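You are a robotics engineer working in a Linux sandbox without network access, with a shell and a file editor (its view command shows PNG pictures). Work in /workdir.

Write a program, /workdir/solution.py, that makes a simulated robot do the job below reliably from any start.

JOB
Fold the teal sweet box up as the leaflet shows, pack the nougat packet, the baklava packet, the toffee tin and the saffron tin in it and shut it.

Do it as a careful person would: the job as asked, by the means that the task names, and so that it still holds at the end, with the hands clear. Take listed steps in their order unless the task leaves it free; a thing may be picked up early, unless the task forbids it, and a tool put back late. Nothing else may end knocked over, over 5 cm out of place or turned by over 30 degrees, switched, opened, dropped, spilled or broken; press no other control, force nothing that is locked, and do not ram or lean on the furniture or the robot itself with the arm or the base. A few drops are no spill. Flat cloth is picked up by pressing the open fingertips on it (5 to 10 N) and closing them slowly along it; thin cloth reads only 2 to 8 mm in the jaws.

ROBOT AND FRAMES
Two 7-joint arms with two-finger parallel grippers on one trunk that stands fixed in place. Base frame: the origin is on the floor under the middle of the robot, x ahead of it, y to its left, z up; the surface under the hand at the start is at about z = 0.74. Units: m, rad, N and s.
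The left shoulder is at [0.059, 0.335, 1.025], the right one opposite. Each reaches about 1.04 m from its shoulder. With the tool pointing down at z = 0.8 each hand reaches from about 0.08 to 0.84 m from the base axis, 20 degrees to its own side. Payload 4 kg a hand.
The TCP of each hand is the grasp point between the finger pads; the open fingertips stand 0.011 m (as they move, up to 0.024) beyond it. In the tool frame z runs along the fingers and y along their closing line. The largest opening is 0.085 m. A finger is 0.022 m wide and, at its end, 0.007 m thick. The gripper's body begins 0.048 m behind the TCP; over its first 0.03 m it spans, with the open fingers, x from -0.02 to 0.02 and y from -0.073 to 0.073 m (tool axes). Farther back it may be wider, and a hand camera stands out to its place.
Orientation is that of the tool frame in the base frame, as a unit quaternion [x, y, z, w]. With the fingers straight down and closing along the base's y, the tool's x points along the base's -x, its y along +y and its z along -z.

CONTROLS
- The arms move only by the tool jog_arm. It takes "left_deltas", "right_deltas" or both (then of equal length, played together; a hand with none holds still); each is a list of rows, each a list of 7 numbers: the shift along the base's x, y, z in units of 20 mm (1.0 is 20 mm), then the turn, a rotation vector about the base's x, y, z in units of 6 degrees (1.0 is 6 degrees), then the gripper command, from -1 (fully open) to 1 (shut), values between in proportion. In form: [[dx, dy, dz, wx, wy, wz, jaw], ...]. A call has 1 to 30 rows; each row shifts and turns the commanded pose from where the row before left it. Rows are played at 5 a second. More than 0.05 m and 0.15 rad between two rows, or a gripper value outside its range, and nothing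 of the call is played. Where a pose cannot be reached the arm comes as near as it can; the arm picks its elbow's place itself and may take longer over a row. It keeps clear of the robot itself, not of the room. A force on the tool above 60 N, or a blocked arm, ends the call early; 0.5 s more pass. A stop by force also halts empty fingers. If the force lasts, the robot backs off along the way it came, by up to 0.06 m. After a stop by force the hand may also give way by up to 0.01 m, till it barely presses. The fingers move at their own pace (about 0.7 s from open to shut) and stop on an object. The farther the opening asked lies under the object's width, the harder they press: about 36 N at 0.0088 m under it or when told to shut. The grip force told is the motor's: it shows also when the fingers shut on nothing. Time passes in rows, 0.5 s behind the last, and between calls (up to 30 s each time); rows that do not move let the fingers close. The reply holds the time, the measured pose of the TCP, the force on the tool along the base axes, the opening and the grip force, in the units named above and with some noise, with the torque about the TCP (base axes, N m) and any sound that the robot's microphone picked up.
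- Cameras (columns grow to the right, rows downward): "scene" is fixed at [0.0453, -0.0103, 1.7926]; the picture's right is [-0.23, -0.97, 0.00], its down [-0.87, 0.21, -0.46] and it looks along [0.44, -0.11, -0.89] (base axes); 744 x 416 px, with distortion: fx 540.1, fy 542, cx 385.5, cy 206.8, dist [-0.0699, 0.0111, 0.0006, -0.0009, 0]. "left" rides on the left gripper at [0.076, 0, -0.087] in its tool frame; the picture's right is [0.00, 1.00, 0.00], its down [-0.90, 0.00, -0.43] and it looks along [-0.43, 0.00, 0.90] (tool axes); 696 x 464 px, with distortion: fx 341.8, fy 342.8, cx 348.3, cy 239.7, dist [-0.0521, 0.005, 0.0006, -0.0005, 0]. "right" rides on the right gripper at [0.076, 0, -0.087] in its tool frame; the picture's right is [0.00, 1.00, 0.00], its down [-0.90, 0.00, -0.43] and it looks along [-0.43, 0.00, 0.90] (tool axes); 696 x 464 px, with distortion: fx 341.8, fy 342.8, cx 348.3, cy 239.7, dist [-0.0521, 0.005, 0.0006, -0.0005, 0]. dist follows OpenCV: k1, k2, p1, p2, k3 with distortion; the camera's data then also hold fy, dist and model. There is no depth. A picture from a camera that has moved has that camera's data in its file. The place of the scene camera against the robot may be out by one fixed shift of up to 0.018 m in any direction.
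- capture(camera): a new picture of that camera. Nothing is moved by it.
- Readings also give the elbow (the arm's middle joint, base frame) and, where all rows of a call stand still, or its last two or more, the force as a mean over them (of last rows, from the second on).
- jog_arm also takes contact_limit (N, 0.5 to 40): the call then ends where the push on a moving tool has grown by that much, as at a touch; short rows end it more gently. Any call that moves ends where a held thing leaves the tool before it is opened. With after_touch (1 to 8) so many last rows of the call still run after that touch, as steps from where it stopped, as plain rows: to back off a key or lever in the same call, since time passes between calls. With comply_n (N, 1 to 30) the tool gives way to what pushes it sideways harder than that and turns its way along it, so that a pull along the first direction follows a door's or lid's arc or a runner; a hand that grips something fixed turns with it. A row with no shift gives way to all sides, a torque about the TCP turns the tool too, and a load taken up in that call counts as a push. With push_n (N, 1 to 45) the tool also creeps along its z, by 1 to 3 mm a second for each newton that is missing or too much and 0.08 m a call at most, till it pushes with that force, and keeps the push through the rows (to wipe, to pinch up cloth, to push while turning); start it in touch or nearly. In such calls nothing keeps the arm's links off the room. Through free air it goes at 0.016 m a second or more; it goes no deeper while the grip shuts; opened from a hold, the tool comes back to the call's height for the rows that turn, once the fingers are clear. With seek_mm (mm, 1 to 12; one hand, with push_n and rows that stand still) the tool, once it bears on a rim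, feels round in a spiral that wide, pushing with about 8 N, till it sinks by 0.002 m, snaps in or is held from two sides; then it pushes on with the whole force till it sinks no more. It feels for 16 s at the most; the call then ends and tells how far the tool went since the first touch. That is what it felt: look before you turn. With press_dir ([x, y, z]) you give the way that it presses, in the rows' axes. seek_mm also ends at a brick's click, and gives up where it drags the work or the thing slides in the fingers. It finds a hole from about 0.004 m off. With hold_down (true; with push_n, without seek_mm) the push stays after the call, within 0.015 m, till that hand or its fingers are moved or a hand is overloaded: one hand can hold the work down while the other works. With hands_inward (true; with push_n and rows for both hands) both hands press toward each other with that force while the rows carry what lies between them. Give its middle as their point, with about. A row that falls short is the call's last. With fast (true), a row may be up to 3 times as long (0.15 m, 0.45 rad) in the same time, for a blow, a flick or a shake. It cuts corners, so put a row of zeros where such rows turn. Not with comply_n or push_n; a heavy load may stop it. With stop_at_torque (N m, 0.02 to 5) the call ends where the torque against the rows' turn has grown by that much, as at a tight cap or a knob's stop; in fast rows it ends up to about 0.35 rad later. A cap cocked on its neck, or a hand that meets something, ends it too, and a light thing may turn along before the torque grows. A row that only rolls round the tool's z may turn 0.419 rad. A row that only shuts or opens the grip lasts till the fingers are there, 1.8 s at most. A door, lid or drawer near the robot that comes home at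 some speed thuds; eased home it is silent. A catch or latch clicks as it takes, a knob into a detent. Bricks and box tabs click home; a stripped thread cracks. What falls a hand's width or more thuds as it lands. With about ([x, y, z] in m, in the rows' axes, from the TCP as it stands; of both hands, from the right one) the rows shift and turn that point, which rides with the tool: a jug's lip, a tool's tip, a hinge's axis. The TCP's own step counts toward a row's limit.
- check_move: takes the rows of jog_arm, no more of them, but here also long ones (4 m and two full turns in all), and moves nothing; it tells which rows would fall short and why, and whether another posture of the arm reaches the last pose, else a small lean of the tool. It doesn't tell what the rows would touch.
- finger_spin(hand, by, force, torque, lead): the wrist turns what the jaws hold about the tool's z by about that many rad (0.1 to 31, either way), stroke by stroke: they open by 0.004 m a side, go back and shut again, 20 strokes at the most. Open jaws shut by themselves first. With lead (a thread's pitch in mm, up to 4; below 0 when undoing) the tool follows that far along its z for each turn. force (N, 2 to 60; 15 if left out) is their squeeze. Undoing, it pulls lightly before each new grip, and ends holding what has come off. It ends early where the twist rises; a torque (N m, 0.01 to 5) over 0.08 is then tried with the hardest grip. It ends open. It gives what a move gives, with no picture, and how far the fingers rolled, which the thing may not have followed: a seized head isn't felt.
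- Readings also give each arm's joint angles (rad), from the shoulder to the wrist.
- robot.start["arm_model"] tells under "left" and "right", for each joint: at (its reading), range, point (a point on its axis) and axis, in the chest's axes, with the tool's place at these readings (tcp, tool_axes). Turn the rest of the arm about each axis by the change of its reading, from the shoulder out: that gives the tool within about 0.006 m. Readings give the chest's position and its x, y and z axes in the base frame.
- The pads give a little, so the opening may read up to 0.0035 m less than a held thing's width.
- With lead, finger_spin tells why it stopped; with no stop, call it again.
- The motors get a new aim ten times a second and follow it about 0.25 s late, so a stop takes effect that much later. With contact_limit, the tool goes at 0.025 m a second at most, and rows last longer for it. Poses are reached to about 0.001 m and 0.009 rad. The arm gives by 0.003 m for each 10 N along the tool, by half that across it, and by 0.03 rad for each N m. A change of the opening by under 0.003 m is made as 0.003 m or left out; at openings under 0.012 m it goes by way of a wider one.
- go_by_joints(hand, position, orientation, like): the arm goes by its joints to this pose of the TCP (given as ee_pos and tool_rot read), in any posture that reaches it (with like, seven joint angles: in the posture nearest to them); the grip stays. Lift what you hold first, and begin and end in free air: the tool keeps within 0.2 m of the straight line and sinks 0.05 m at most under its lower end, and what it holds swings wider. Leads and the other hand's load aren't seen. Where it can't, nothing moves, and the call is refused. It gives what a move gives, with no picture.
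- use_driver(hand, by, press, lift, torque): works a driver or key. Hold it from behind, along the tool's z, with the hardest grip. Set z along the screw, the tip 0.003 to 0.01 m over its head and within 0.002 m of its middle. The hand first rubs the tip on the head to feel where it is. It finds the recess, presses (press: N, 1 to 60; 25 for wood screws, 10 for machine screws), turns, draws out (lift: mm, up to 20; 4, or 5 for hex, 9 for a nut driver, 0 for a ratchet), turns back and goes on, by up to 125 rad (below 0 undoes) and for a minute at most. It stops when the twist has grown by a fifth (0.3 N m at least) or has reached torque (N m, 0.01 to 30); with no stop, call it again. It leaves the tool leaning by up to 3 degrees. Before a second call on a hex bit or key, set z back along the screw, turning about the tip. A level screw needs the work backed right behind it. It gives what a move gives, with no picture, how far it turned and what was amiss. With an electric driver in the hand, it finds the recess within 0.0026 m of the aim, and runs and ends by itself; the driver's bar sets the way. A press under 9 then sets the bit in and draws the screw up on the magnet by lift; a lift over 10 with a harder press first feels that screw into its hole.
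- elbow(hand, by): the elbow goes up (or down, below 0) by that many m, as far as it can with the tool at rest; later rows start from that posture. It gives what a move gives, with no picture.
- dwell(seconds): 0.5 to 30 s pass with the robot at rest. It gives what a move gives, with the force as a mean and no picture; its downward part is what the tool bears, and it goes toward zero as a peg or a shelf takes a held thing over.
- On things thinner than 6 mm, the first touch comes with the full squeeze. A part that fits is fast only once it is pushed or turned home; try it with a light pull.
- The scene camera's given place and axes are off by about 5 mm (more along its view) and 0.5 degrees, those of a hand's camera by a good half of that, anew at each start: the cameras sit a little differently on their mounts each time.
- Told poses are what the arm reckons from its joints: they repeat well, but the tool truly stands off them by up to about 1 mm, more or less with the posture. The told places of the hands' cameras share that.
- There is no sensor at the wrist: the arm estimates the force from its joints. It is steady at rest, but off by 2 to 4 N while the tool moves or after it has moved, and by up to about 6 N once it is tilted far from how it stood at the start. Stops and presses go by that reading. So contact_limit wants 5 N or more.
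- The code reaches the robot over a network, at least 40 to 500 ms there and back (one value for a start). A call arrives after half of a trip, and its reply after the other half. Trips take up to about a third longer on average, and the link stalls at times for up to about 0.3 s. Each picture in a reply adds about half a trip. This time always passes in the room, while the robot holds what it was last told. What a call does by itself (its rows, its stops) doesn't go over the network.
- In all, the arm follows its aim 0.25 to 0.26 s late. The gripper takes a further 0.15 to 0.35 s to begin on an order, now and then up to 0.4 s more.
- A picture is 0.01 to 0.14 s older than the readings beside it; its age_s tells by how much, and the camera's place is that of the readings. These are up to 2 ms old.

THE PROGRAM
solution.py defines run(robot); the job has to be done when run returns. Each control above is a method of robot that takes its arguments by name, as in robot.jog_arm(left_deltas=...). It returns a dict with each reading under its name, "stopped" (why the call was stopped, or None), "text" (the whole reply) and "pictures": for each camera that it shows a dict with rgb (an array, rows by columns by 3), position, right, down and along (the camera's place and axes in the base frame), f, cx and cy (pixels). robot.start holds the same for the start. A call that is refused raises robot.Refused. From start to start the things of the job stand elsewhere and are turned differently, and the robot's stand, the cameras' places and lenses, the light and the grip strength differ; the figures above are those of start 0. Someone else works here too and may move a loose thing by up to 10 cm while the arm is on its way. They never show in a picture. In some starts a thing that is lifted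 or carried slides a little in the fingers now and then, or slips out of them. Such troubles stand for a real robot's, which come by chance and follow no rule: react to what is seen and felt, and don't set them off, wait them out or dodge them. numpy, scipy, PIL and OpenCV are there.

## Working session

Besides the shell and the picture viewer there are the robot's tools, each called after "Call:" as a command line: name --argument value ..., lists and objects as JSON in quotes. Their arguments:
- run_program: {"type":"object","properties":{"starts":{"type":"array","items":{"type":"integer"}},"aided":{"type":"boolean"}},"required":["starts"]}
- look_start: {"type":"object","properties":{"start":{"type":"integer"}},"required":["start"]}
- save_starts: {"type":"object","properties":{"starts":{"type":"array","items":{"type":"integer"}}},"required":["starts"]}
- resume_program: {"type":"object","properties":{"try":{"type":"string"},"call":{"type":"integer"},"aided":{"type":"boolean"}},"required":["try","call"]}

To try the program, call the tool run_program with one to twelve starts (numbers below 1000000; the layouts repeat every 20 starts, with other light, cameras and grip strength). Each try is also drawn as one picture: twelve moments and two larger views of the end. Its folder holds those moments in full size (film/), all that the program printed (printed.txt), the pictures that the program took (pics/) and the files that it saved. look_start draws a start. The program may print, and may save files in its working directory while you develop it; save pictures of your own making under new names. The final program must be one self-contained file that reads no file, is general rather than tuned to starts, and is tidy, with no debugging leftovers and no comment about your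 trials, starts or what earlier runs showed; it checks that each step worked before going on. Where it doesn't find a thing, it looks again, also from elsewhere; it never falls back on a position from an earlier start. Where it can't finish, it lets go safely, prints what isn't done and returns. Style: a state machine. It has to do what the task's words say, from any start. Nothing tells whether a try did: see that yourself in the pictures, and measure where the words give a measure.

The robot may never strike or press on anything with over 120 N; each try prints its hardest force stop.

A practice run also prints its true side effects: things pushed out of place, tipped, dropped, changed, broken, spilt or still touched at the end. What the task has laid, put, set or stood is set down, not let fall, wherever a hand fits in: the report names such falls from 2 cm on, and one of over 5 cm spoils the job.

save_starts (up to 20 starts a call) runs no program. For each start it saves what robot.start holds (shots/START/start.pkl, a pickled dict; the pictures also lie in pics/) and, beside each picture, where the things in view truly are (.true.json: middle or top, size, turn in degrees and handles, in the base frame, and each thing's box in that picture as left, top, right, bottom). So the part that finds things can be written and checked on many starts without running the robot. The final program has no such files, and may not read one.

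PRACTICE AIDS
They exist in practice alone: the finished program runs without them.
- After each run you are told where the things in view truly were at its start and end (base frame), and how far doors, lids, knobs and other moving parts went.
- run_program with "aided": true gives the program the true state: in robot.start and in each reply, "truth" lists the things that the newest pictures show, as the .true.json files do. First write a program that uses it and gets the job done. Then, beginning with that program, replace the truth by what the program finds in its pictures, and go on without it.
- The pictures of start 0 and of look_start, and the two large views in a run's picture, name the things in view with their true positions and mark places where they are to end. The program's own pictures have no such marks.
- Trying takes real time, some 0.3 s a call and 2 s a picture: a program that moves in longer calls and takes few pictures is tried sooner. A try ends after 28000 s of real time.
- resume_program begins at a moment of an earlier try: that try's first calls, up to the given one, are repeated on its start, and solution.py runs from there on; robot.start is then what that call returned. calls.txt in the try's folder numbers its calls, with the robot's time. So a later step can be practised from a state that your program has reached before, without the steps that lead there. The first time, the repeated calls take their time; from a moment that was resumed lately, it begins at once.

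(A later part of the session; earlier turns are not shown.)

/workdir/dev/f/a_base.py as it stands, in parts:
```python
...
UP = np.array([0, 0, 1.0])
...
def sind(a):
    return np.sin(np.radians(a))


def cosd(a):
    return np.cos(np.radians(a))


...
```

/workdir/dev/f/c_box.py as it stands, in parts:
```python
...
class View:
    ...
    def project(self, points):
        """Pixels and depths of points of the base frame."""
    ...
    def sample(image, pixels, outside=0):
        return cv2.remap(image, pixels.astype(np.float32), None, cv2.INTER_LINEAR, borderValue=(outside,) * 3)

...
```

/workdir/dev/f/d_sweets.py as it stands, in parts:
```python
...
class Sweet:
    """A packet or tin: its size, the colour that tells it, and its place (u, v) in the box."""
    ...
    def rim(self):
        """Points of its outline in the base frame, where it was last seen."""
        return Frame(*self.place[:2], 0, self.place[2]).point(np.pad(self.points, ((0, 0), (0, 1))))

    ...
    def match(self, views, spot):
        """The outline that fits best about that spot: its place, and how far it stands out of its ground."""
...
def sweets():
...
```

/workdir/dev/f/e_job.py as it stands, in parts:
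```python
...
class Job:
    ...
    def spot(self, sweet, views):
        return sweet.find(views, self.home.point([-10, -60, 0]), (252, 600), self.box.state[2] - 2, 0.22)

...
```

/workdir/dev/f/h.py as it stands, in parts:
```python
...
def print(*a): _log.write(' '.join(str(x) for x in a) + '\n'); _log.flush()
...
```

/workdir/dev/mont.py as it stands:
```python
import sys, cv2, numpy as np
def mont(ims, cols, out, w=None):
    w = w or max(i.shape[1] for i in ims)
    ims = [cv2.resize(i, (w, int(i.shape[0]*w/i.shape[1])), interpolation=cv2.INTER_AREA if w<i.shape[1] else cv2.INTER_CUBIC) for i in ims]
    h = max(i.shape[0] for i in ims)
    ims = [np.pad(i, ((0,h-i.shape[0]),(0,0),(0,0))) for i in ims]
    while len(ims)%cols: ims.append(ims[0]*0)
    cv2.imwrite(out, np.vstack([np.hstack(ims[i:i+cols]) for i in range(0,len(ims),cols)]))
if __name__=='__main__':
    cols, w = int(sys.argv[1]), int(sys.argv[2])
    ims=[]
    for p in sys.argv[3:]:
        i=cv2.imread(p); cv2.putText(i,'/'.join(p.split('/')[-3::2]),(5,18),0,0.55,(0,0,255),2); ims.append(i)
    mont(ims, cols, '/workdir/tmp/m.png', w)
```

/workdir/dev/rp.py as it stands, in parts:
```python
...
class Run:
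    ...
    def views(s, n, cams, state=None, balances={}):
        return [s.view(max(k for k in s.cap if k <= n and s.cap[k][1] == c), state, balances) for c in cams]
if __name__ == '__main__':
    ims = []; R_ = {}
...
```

View /workdir/tmp/m.png

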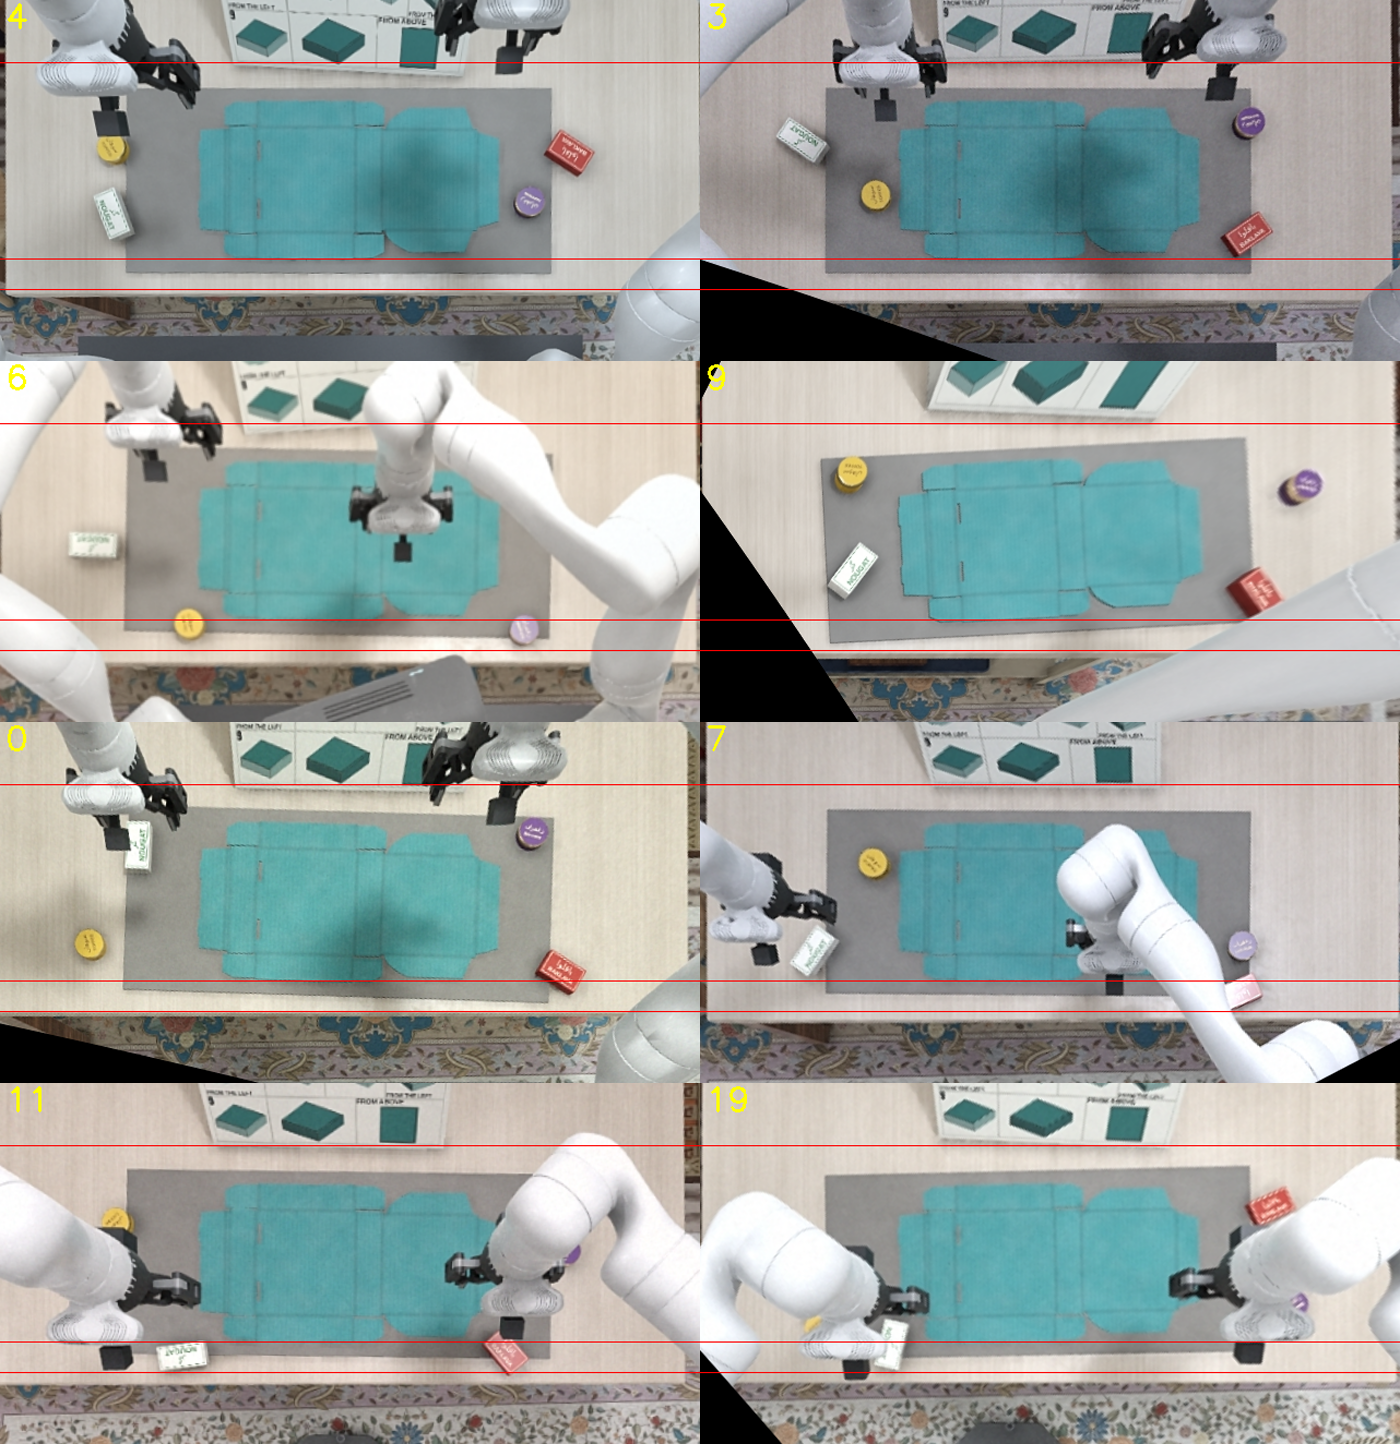

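```bash
cd /workdir/dev; cat > q.py <<'E'
from rp import *
import itertools
def contrast2(self, views, places, top, grown=0, both=1.0, m0=1.2):
    cos, sin = cosd(places[:, 2:]), sind(places[:, 2:])
    def turned(p):
        return np.stack([p[:, 0] * cos - p[:, 1] * sin, p[:, 0] * sin + p[:, 1] * cos, 0 * p[:, 0] * cos], -1)
    points, outward = turned(self.points + grown * self.outward), turned(self.outward)
    points[..., :2] += places[:, None, :2]; points[..., 2] = top
    sharp = seen = 0
    for view in views:
        facing = np.sum((view.place - points) * outward, -1) > 0
        margin = max(m0, 1.3 * np.linalg.norm(view.place - points[0, 0]) / view.focal[0])
        for edge, wt in ((points, np.where(facing, both, 1)), (points - self.size[2] * UP, facing*FOOT)):
            inner, outer = (view.project(edge + s * margin * outward)[0] for s in (-1, 1))
            visible = (view.sample(view.hidden, outer, 1) == 0) * wt
            change = np.linalg.norm(view.sample(view.rgb, inner) - view.sample(view.rgb, outer), axis=-1)
            sharp, seen = sharp + (change / (change + 30) * visible).mean(1), seen + visible.mean(1)
    return sharp / np.maximum(seen, 0.6)
data=[]
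for d in ('035_start40','035_start43','035_start45','035_start46','035_start49','035_start53'):
    r=Run(d); seen=set()
    for e in r.ev:
        if e[0]!='find': continue
        _,n,cams,name,mid,half,floor,state,bal,t=e
        if not t or np.size(half)>1: continue
        v=r.views(n,cams[:1],state,bal)[0]; tp=np.array(t['centre'])*1000
        key=(name,tuple((v.place/20).round()),tuple((tp/10).round()))
        if key in seen: continue
        seen.add(key); data.append((d[-2:],n,name,v,tp,t['yaw'],floor,half))
print(len(data))
old=Sweet.contrast; rng=np.random.default_rng(0)
res={}
for tag,fn,FOOT in (('old',old,1),('both',contrast2,1),('top',contrast2,0),('half',contrast2,.5)):
    Sweet.contrast=fn; rows=[]; rng=np.random.default_rng(0)
    for d,n,name,v,tp,yaw,floor,half in data:
        s=[x for x in sweets() if x.name==name][0]
        p,f=s.match([v],np.array([*(tp[:2]+rng.uniform(-6,6,2)),floor+s.size[2]]))
        al=v.axes[2][:2]/np.linalg.norm(v.axes[2][:2])
        rows.append((name[:3],(p[:2]-tp[:2])@al,np.linalg.norm(p[:2]-tp[:2]),f))
    res[tag]=rows
    for nm in ('nou','tof','bak','saf'):
        a=np.array([x[1:] for x in rows if x[0]==nm]); print(tag,nm,len(a),'along mean %.1f sd %.1f'%(a[:,0].mean(),a[:,0].std()),'max %.1f'%a[:,1].max(),'fit min %.2f med %.2f'%(a[:,2].min(),np.median(a[:,2])))
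for i,x in enumerate(data):
    if max(res[t][i][2] for t in res)>3: print(x[:3],x[4][2].round(),[round(res[t][i][1],1) for t in res])
E
python3 q.py
```

```text
79
old nou 26 along mean 1.3 sd 4.4 max 26.8 fit min 0.00 med 0.63
old tof 18 along mean -0.5 sd 1.1 max 3.5 fit min 0.42 med 0.52
old bak 13 along mean -1.1 sd 7.8 max 28.2 fit min 0.00 med 0.52
old saf 22 along mean 1.3 sd 1.9 max 5.9 fit min 0.30 med 0.40
both nou 26 along mean 0.9 sd 4.1 max 26.8 fit min 0.00 med 0.62
both tof 18 along mean -0.2 sd 0.6 max 1.4 fit min 0.35 med 0.50
both bak 13 along mean -2.7 sd 6.2 max 28.2 fit min 0.00 med 0.45
both saf 22 along mean 0.8 sd 1.8 max 4.3 fit min 0.30 med 0.38
top nou 26 along mean 0.9 sd 4.1 max 26.8 fit min 0.00 med 0.64
top tof 18 along mean -0.3 sd 0.6 max 1.4 fit min 0.43 med 0.56
top bak 13 along mean -2.5 sd 6.4 max 28.2 fit min 0.00 med 0.47
top saf 22 along mean 0.1 sd 1.6 max 4.1 fit min 0.35 med 0.46
half nou 26 along mean 0.8 sd 4.1 max 26.8 fit min 0.00 med 0.63
half tof 18 along mean -0.2 sd 0.6 max 1.4 fit min 0.39 med 0.52
half bak 13 along mean -2.9 sd 6.2 max 28.2 fit min 0.00 med 0.46
half saf 22 along mean 0.4 sd 1.6 max 4.1 fit min 0.32 med 0.41
('40', 182, 'nougat packet') 754.0 [np.float64(9.5), np.float64(-0.5), np.float64(-0.5), np.float64(-0.5)]
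('40', 204, 'toffee tin') 749.0 [np.float64(-3.5), np.float64(-0.8), np.float64(-0.8), np.float64(-0.8)]
('40', 206, 'toffee tin') 749.0 [np.float64(-2.8), np.float64(-1.2), np.float64(-1.2), np.float64(-1.2)]
('43', 232, 'baklava packet') 754.0 [np.float64(-3.7), np.float64(-5.3), np.float64(-5.8), np.float64(-5.8)]
('43', 234, 'baklava packet') 754.0 [np.float64(-3.2), np.float64(-1.4), np.float64(0.7), np.float64(-1.4)]
('45', 224, 'baklava packet') 750.0 [np.float64(-1.6), np.float64(-3.6), np.float64(-3.6), np.float64(-3.6)]
('45', 226, 'baklava packet') 750.0 [np.float64(-2.1), np.float64(-5.8), np.float64(-5.8), np.float64(-5.8)]
('45', 259, 'saffron tin') 753.0 [np.float64(5.3), np.float64(3.9), np.float64(1.2), np.float64(1.9)]
('45', 319, 'saffron tin') 753.0 [np.float64(5.9), np.float64(1.8), np.float64(1.8), np.float64(1.8)]
('46', 206, 'nougat packet') 757.0 [np.float64(0.9), np.float64(0.9), np.float64(2.8), np.float64(0.8)]
('46', 237, 'nougat packet') 757.0 [np.float64(13.0), np.float64(13.0), np.float64(13.0), np.float64(13.0)]
('46', 255, 'nougat packet') 757.0 [np.float64(16.2), np.float64(16.2), np.float64(16.2), np.float64(16.2)]
('46', 299, 'nougat packet') 757.0 [np.float64(1.8), np.float64(1.2), np.float64(1.2), np.float64(1.2)]
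('49', 229, 'baklava packet') 754.0 [np.float64(-22.5), np.float64(-22.5), np.float64(-22.5), np.float64(-22.5)]
('49', 245, 'baklava packet') 754.0 [np.float64(12.7), np.float64(1.8), np.float64(4.6), np.float64(1.8)]
('49', 267, 'saffron tin') 749.0 [np.float64(2.4), np.float64(-3.9), np.float64(-3.2), np.float64(-3.2)]
('49', 269, 'saffron tin') 749.0 [np.float64(-4.1), np.float64(-4.1), np.float64(-4.1), np.float64(-4.1)]
('53', 221, 'baklava packet') 754.0 [np.float64(10.3), np.float64(1.8), np.float64(1.8), np.float64(1.8)]
('53', 282, 'saffron tin') 753.0 [np.float64(2.4), np.float64(2.4), np.float64(0.4), np.float64(0.4)]
```

```bash
cd /workdir/dev; cat > q2.py <<'E'
src=open('q.py').read(); exec(src[:src.index('old=Sweet')])
ims=[]
for d,n,name,v,tp,yaw,floor,half in data:
    if (d,n) in (('43',232),('45',226),('49',269),('49',245),('45',319),('46',184),('40',206),('43',265)):
        s=[x for x in sweets() if x.name==name][0]; s.place=np.array([*tp[:2],yaw])
        c=v.project(tp[None])[0][0]; z=3; x0,y0=(c-110).astype(int)
        im=cv2.warpAffine(v.rgb[...,::-1].astype(np.uint8),np.array([[z,0,-z*x0],[0,z,-z*y0]],float),(660,660),flags=cv2.INTER_CUBIC)
        for dz,col in ((s.size[2]/2,(0,255,0)),(-s.size[2]/2,(255,0,255))):
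            for p in v.project(s.rim()+(0,0,tp[2]+dz))[0]: cv2.circle(im,tuple(((p-(x0,y0))*z).round().astype(int).tolist()),2,col,-1)
        cv2.putText(im,f'{d} {n}',(5,25),0,1,(0,255,255),2); ims.append(im)
mont(ims,4,'/workdir/tmp/m.png',440)
E
python3 q2.py
```

```text
79
```

View /workdir/tmp/m.png

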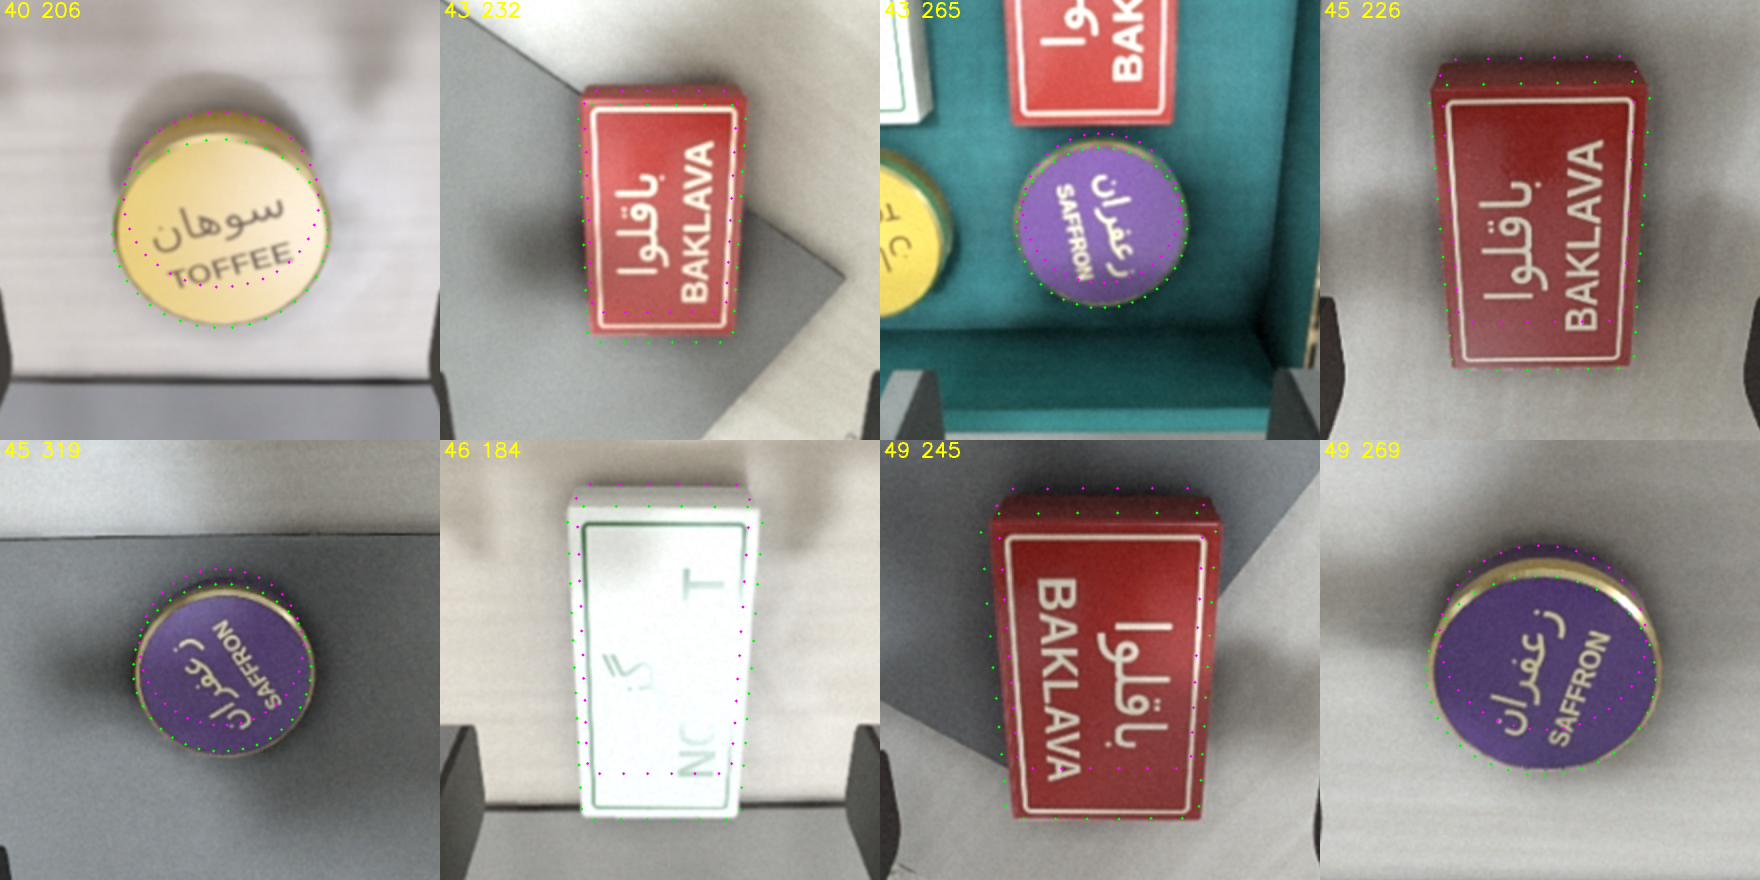

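```bash
cd /workdir/dev; cat > q3.py <<'E'
src=open('q.py').read(); exec(src[:src.index('old=Sweet')])
def contrast(self, views, places, top, blur):
    cos, sin = cosd(places[:, 2:]), sind(places[:, 2:])
    def turned(p):
        return np.stack([p[:, 0] * cos - p[:, 1] * sin, p[:, 0] * sin + p[:, 1] * cos, 0 * p[:, 0] * cos], -1)
    points, outward = turned(self.points), turned(self.outward)
    points[..., :2] += places[:, None, :2]; points[..., 2] = top
    sharp = seen = 0
    for view in views:
        margin = max(blur, 1.3 * np.linalg.norm(view.place - points[0, 0]) / view.focal[0])
        facing = np.sum((view.place - points) * outward, -1) > 0
        foot = points - self.size[2] * UP * facing[..., None]
        pixels = [view.project(edge + off * outward)[0] for edge, off in ((foot,-margin),(foot,margin),(foot,margin+OUT),(points,-margin),(points,margin))]
        a,b,c,d,e = (view.sample(view.rgb,p) for p in pixels)
        def step(x,y):
            ch=np.linalg.norm(x-y,axis=-1); return ch/(ch+30)
        visible = view.sample(view.hidden, pixels[1], 1) == 0
        sc = (1-TOP)*step(a,b)+TOP*step(d,e)-PEN*step(b,c)
        sharp, seen = sharp + (sc*visible).mean(1), seen + visible.mean(1)
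    return sharp / np.maximum(seen, 0.6)
def match(self, views, spot):
    place = np.array([*spot[:2], 0])
    for reach, step, swing, turn_step in ((12, 4, 90, 10), (6, 2, 10, 5), (1.5, 0.75, 4, 2)):
        shifts = np.arange(-reach, reach + 0.1, step)
        turns = [0] if self.round else np.arange(-swing, swing + 0.1, turn_step)
        places = place + np.stack(np.meshgrid(shifts, shifts, turns), -1).reshape(-1, 3)
        sharp = self.contrast(views, places, spot[2], max(BL*step,1.2))
        place = places[sharp.argmax()]
    return place, sharp.max()
Sweet.contrast=contrast; Sweet.match=match
data=[x for x in data if (x[0],x[1]) not in (('46',237),('46',255),('49',229))]
for TOP,PEN,OUT,BL in ((.5,.7,3,.75),(.3,.7,3,.75),(.5,1,3,.75),(.5,.7,2,.75),(.5,.7,4,.75),(.5,.7,3,1),(0,1,3,.75),(.3,1,2,.75)):
    rows=[]; neg=[]; rng=np.random.default_rng(0); t0=time.time()
    for d,n,name,v,tp,yaw,floor,half in data:
        s=[x for x in sweets() if x.name==name][0]
        for _ in range(2):
            p,f=s.match([v],np.array([*(tp[:2]+rng.uniform(-9,9,2)),floor+s.size[2]]))
            rows.append((name[:3],np.linalg.norm(p[:2]-tp[:2]),f))
        a=rng.uniform(0,6.3); r=rng.uniform(30,100)
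        if half>100:
            p,f=s.match([v],np.array([*(tp[:2]+r*np.array([np.cos(a),np.sin(a)])),floor+s.size[2]])); neg.append(f)
    print(TOP,PEN,OUT,BL,*['| %s %.1f %.1f f%.2f %.2f'%(nm,a[:,0].mean(),a[:,0].max(),a[:,1].min(),np.median(a[:,1])) for nm in ('nou','tof','bak','saf') for a in [np.array([x[1:] for x in rows if x[0]==nm])]],'| neg',np.sort(neg)[-4:].round(2).tolist(),round(time.time()-t0))
E
python3 q3.py
```

```text
79
0.5 0.7 3 0.75 | nou 1.9 22.0 f0.42 0.59 | tof 1.3 13.9 f0.26 0.50 | bak 3.2 25.1 f0.24 0.41 | saf 2.9 21.7 f0.16 0.34 | neg [0.26, 0.33, 0.35, 0.44] 7
0.3 0.7 3 0.75 | nou 1.4 3.0 f0.44 0.58 | tof 1.3 13.4 f0.24 0.49 | bak 3.0 25.1 f0.23 0.41 | saf 2.3 15.2 f0.16 0.32 | neg [0.27, 0.33, 0.33, 0.44] 7
0.5 1 3 0.75 | nou 1.9 22.0 f0.31 0.47 | tof 1.4 13.9 f0.18 0.38 | bak 4.9 22.9 f0.13 0.30 | saf 4.9 25.2 f0.07 0.21 | neg [0.2, 0.21, 0.29, 0.37] 6
0.5 0.7 2 0.75 | nou 1.3 2.8 f0.49 0.63 | tof 1.1 2.1 f0.41 0.57 | bak 2.2 6.8 f0.34 0.48 | saf 2.6 15.4 f0.20 0.38 | neg [0.3, 0.39, 0.39, 0.47] 6
0.5 0.7 4 0.75 | nou 1.4 2.9 f0.39 0.56 | tof 1.3 14.7 f0.23 0.46 | bak 3.3 24.4 f0.21 0.36 | saf 2.8 21.7 f0.14 0.31 | neg [0.28, 0.29, 0.34, 0.36] 6
0.5 0.7 3 1 | nou 1.5 2.8 f0.44 0.59 | tof 1.7 14.2 f0.26 0.50 | bak 1.9 4.2 f0.25 0.41 | saf 3.1 20.0 f0.15 0.34 | neg [0.27, 0.28, 0.37, 0.44] 5
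0 1 3 0.75 | nou 1.6 4.9 f0.26 0.47 | tof 1.5 13.5 f0.14 0.35 | bak 5.2 25.1 f0.11 0.30 | saf 5.2 20.4 f0.06 0.18 | neg [0.22, 0.25, 0.27, 0.37] 6
0.3 1 2 0.75 | nou 1.3 3.0 f0.37 0.54 | tof 1.4 13.5 f0.22 0.46 | bak 3.2 23.9 f0.19 0.38 | saf 3.7 21.3 f0.12 0.26 | neg [0.25, 0.31, 0.32, 0.42] 7
```

```bash
cd /workdir/dev; cat > q4.py <<'E'
src=open('q3.py').read(); exec(src[:src.index('for TOP,PEN')])
def match(self, views, spot):
    def grid(count, step, turns):
        shifts = np.arange(-count, count + 1) * step
        return np.stack(np.meshgrid(shifts, shifts, [0] if self.round else turns), -1).reshape(-1, 3)
    best = np.array([[*spot[:2], 0]])
    for count, step, turns in ((4, 3, range(-90, 90, 9)), (1, 1.5, (-4, 0, 4)), (1, 0.75, (-2, 0, 2))):
        places = (best[:, None] + grid(count, step, turns)).reshape(-1, 3)
        sharp = self.contrast(views, places, spot[2], max(BL*step,M0))
        best = places[np.argsort(-sharp)[:K]]
    return best[0], sharp.max()
Sweet.match=match
for TOP,PEN,OUT,BL,K,M0 in ((.5,.7,2,.75,12,1.2),(.5,.5,2,.75,12,1.2),(.5,.7,2,.6,24,1.2),(.3,.5,2,.75,24,1.2),(.5,.5,3,.75,24,1.2),(.5,.7,2,.75,24,1.6),(.5,.5,2.5,.75,24,1.6),(.5,0,2.5,.75,24,1.6)):
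    rows=[]; neg=[]; rng=np.random.default_rng(0); t0=time.time()
    for d,n,name,v,tp,yaw,floor,half in data:
        s=[x for x in sweets() if x.name==name][0]
        for _ in range(3):
            p,f=s.match([v],np.array([*(tp[:2]+rng.uniform(-9,9,2)),floor+s.size[2]]))
            rows.append((name[:3],np.linalg.norm(p[:2]-tp[:2]),f))
        a=rng.uniform(0,6.3); r=rng.uniform(30,100)
        if half>100:
            p,f=s.match([v],np.array([*(tp[:2]+r*np.array([np.cos(a),np.sin(a)])),floor+s.size[2]])); neg.append(f)
    print(TOP,PEN,OUT,BL,K,M0,*['| %s %.1f %.1f f%.2f %.2f'%(nm,a[:,0].mean(),a[:,0].max(),a[:,1].min(),np.median(a[:,1])) for nm in ('nou','tof','bak','saf') for a in [np.array([x[1:] for x in rows if x[0]==nm])]],'| neg',np.sort(neg)[-4:].round(2).tolist(),round(time.time()-t0))
E
python3 q4.py
```

```text
79
0.5 0.7 2 0.75 12 1.2 | nou 1.5 6.4 f0.50 0.63 | tof 1.0 2.0 f0.40 0.56 | bak 2.1 7.1 f0.35 0.47 | saf 2.1 4.5 f0.35 0.38 | neg [0.34, 0.37, 0.39, 0.5] 17
0.5 0.5 2 0.75 12 1.2 | nou 1.5 6.4 f0.57 0.69 | tof 0.9 2.0 f0.47 0.63 | bak 2.2 7.1 f0.43 0.53 | saf 2.1 4.3 f0.42 0.46 | neg [0.4, 0.44, 0.44, 0.52] 13
0.5 0.7 2 0.6 24 1.2 | nou 1.5 6.4 f0.50 0.63 | tof 1.0 2.0 f0.40 0.56 | bak 2.1 7.1 f0.35 0.47 | saf 2.1 4.5 f0.35 0.38 | neg [0.34, 0.37, 0.39, 0.5] 22
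0.3 0.5 2 0.75 24 1.2 | nou 1.3 3.0 f0.56 0.69 | tof 0.9 2.0 f0.46 0.62 | bak 2.1 7.4 f0.44 0.53 | saf 2.2 4.6 f0.41 0.44 | neg [0.4, 0.43, 0.44, 0.51] 23
0.5 0.5 3 0.75 24 1.2 | nou 1.4 2.9 f0.54 0.66 | tof 1.0 2.2 f0.43 0.59 | bak 2.5 7.4 f0.39 0.49 | saf 1.9 4.4 f0.38 0.43 | neg [0.37, 0.41, 0.46, 0.48] 22
0.5 0.7 2 0.75 24 1.6 | nou 1.5 3.4 f0.53 0.64 | tof 1.0 2.4 f0.42 0.59 | bak 2.3 7.1 f0.39 0.51 | saf 2.1 4.8 f0.38 0.41 | neg [0.37, 0.38, 0.4, 0.48] 23
0.5 0.5 2.5 0.75 24 1.6 | nou 1.6 3.5 f0.58 0.68 | tof 1.0 2.4 f0.47 0.63 | bak 2.5 7.1 f0.45 0.54 | saf 1.7 4.6 f0.42 0.46 | neg [0.42, 0.43, 0.47, 0.49] 24
0.5 0 2.5 0.75 24 1.6 | nou 1.2 2.9 f0.76 0.85 | tof 1.0 3.8 f0.67 0.82 | bak 2.8 6.5 f0.68 0.75 | saf 1.9 4.5 f0.62 0.66 | neg [0.59, 0.6, 0.62, 0.67] 23
```

```bash
cd /workdir/dev; cat > q5.py <<'E'
src=open('q4.py').read(); exec(src[:src.index('for TOP,PEN,OUT,BL,K')])
TOP,PEN,OUT,BL,K,M0=.4,.6,2.5,.75,16,1.3
ims=[]
for d,n,name,v,tp,yaw,floor,half in data:
    s=[x for x in sweets() if x.name==name][0]; top=floor+s.size[2]
    p,f=s.match([v],np.array([*(tp[:2]+3),top]))
    if np.linalg.norm(p[:2]-tp[:2])>3:
        print(d,n,name,(p[:2]-tp[:2]).round(1),round(top-tp[2]-s.size[2]/2,1),round(f,2))
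        s.place=p
        c=v.project(tp[None])[0][0]; z=3; x0,y0=(c-110).astype(int)
        im=cv2.warpAffine(v.rgb[...,::-1].astype(np.uint8),np.array([[z,0,-z*x0],[0,z,-z*y0]],float),(660,660),flags=cv2.INTER_CUBIC)
        for dz,col in ((0,(0,255,0)),(-s.size[2],(255,0,255))):
            for q in v.project(s.rim()+(0,0,top+dz))[0]: cv2.circle(im,tuple(((q-(x0,y0))*z).round().astype(int).tolist()),2,col,-1)
        cv2.putText(im,f'{d} {n}',(5,25),0,1,(0,255,255),2); ims.append(im)
mont(ims[:8],4,'/workdir/tmp/m.png',440)
E
python3 q5.py
```

```text
79
43 234 baklava packet [-2.2  2.2] -2.1 0.48
45 224 baklava packet [3.  0.8] 1.8 0.38
45 246 saffron tin [-3.  3.] -1.7 0.4
49 245 baklava packet [-5.2 -5.2] -2.0 0.51
49 269 saffron tin [-0.8 -4.5] 2.5 0.45
```

View /workdir/tmp/m.png

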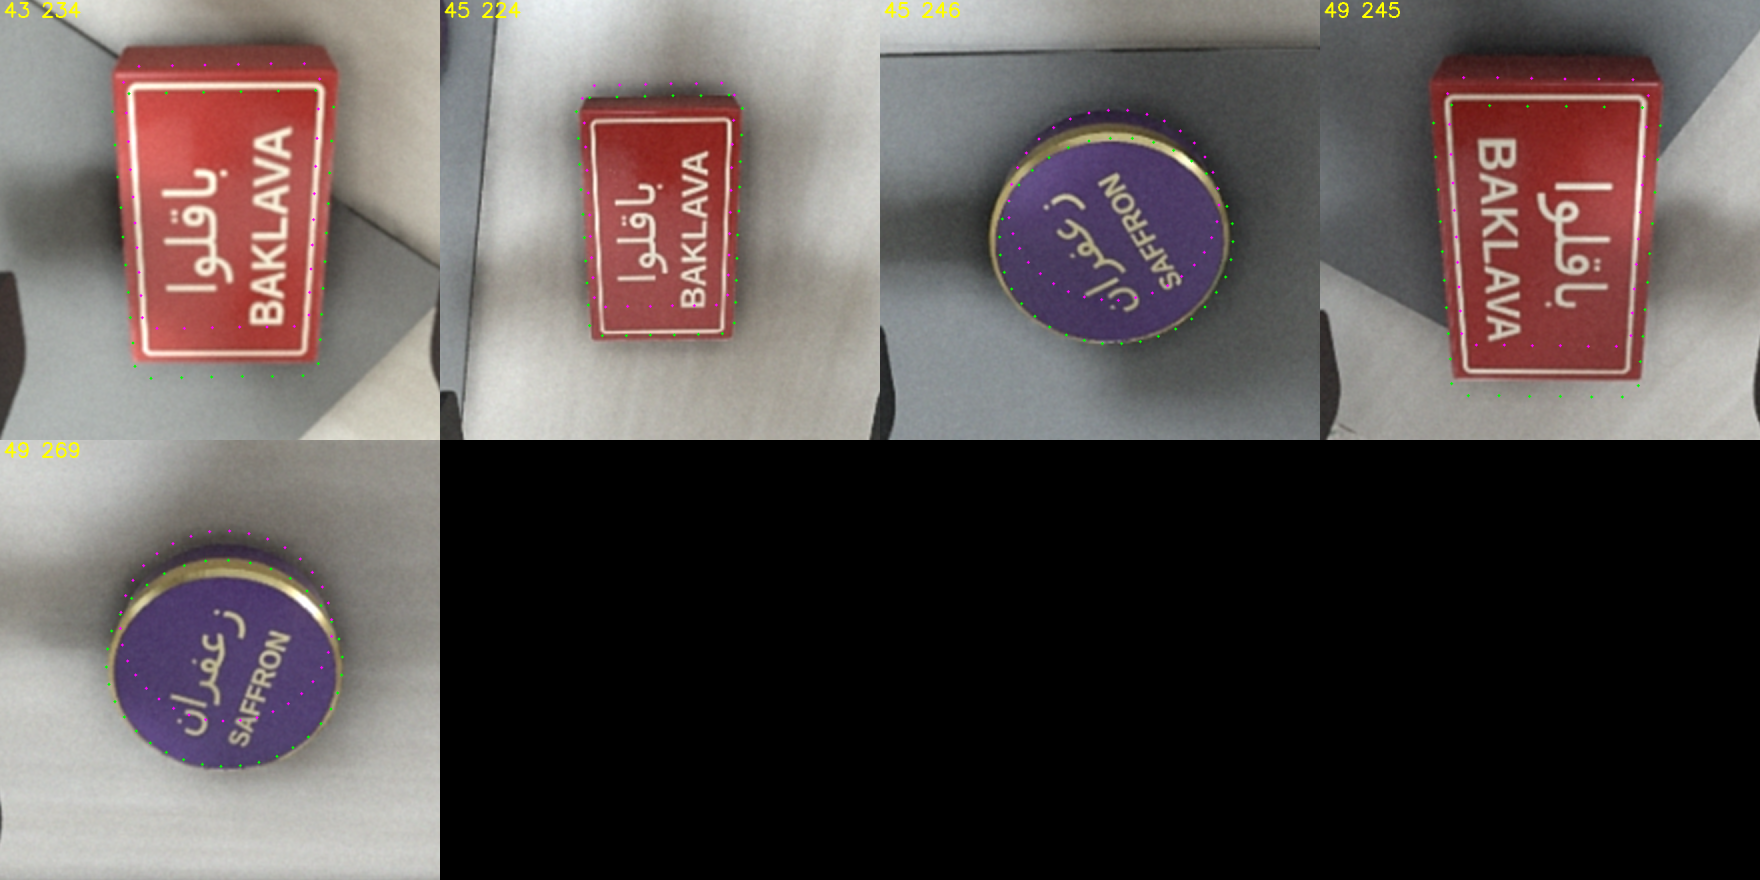

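```bash
cd /workdir/dev; cat > q6.py <<'E'
src=open('q3.py').read(); exec(src[:src.index('for TOP,PEN')])
def contrast(self, views, places, blur):
    cos, sin = cosd(places[:, 3:]), sind(places[:, 3:])
    def turned(p):
        return np.stack([p[:, 0] * cos - p[:, 1] * sin, p[:, 0] * sin + p[:, 1] * cos, 0 * p[:, 0] * cos], -1)
    points, outward = turned(self.points) + places[:, None, :3], turned(self.outward)
    sharp = seen = 0
    for view in views:
        margin = max(blur, 1.3 * np.linalg.norm(view.place - points[0, 0]) / view.focal[0])
        facing = np.sum((view.place - points) * outward, -1) > 0
        foot = points - self.size[2] * UP * facing[..., None]
        pixels = [view.project(edge + off * outward)[0] for edge, off in ((foot,-margin),(foot,margin),(foot,margin+OUT),(points,-margin),(points,margin))]
        a,b,c,d,e = (view.sample(view.rgb,p) for p in pixels)
        def step(x,y,lum):
            sx,sy=x.mean(-1,keepdims=True)+20,y.mean(-1,keepdims=True)+20
            ch=np.linalg.norm((x+20)/sx-(y+20)/sy,axis=-1)+lum*np.abs(sx-sy)[...,0]/(sx+sy)[...,0]
            return ch/(ch+C0)
        visible = view.sample(view.hidden, pixels[1], 1) == 0
        sc = (1-TOP)*step(a,b,L1)+TOP*step(d,e,L1)-PEN*step(b,c,L2)
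        sharp, seen = sharp + (sc*visible).mean(1), seen + visible.mean(1)
    return sharp / np.maximum(seen, 0.6)
def match(self, views, spot):
    def grid(count, step, rises, turns):
        shifts = np.arange(-count, count + 1) * step
        return np.stack(np.meshgrid(shifts, shifts, rises, [0] if self.round else turns), -1).reshape(-1, 4)
    best = np.array([[*spot, 0]])
    for count, step, rises, turns in ((4, 3, [0], range(-90, 90, 9)), (1, 1.5, DZ, (-4, 0, 4)), (1, 0.75, [0], (-2, 0, 2))):
        places = (best[:, None] + grid(count, step, rises, turns)).reshape(-1, 4)
        sharp = self.contrast(views, places, max(.75*step,1.2))
        best = places[np.argsort(-sharp)[:12]]
    return best[0], sharp.max()
Sweet.match=match; Sweet.contrast=contrast
if __name__=='__main__':
  for TOP,PEN,OUT,L1,L2,C0,DZ in ((.4,.6,2.5,2,2,.2,(-2,0,2)),(.4,.6,6,2,0,.2,(-2,0,2)),(.4,1,6,1,0,.15,(-2,0,2)),(.2,1,6,1,0,.15,(-2,0,2)),(.2,1,6,1,0,.15,(0,)),(.2,1,5,1,.3,.15,(-2,0,2)),(0,1,6,1,0,.15,(-2,0,2)),(.2,1,6,.5,0,.1,(-2,0,2))):
    rows=[]; neg=[]; rng=np.random.default_rng(0); t0=time.time()
    for d,n,name,v,tp,yaw,floor,half in data:
        s=[x for x in sweets() if x.name==name][0]
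        for _ in range(2):
            p,f=s.match([v],np.array([*(tp[:2]+rng.uniform(-9,9,2)),floor+s.size[2]]))
            rows.append((name[:3],np.linalg.norm(p[:2]-tp[:2]),f))
        a=rng.uniform(0,6.3); r=rng.uniform(30,100)
        if half>100:
            p,f=s.match([v],np.array([*(tp[:2]+r*np.array([np.cos(a),np.sin(a)])),floor+s.size[2]])); neg.append(f)
    print(TOP,PEN,OUT,L1,L2,C0,len(DZ),*['| %s %.1f %.1f f%.2f %.2f'%(nm,a[:,0].mean(),a[:,0].max(),a[:,1].min(),np.median(a[:,1])) for nm in ('nou','tof','bak','saf') for a in [np.array([x[1:] for x in rows if x[0]==nm])]],'| neg',np.sort(neg)[-4:].round(2).tolist(),round(time.time()-t0))
E
python3 q6.py
```

```text
79
0.4 0.6 2.5 2 2 0.2 3 | nou 1.2 2.7 f0.44 0.57 | tof 1.0 2.1 f0.44 0.54 | bak 1.4 3.0 f0.47 0.55 | saf 2.2 5.5 f0.40 0.43 | neg [0.3, 0.34, 0.36, 0.38] 19
0.4 0.6 6 2 0 0.2 3 | nou 1.2 2.6 f0.56 0.69 | tof 1.1 2.1 f0.56 0.69 | bak 1.4 2.7 f0.62 0.71 | saf 2.1 5.5 f0.54 0.58 | neg [0.37, 0.4, 0.41, 0.48] 20
0.4 1 6 1 0 0.15 3 | nou 1.1 2.5 f0.45 0.57 | tof 1.1 2.5 f0.48 0.56 | bak 1.4 2.7 f0.52 0.65 | saf 2.0 5.5 f0.43 0.48 | neg [0.3, 0.31, 0.34, 0.39] 19
0.2 1 6 1 0 0.15 3 | nou 1.1 2.6 f0.45 0.58 | tof 1.1 2.5 f0.49 0.55 | bak 1.4 2.7 f0.52 0.65 | saf 1.9 4.3 f0.42 0.47 | neg [0.31, 0.31, 0.32, 0.39] 21
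0.2 1 6 1 0 0.15 1 | nou 1.2 2.5 f0.38 0.53 | tof 1.0 2.0 f0.41 0.51 | bak 1.6 2.8 f0.41 0.56 | saf 2.3 4.2 f0.41 0.45 | neg [0.31, 0.31, 0.31, 0.39] 17
0.2 1 5 1 0.3 0.15 3 | nou 1.3 2.5 f0.37 0.48 | tof 1.0 2.3 f0.37 0.44 | bak 1.4 2.7 f0.42 0.54 | saf 2.0 5.5 f0.30 0.35 | neg [0.25, 0.27, 0.3, 0.33] 20
0 1 6 1 0 0.15 3 | nou 1.5 9.0 f0.45 0.58 | tof 1.1 2.5 f0.50 0.55 | bak 1.3 2.7 f0.53 0.65 | saf 1.8 3.9 f0.41 0.46 | neg [0.32, 0.32, 0.33, 0.4] 18
0.2 1 6 0.5 0 0.1 3 | nou 1.2 7.8 f0.40 0.52 | tof 1.0 2.4 f0.42 0.53 | bak 1.3 2.5 f0.50 0.64 | saf 1.9 3.7 f0.40 0.45 | neg [0.27, 0.28, 0.3, 0.34] 17
```

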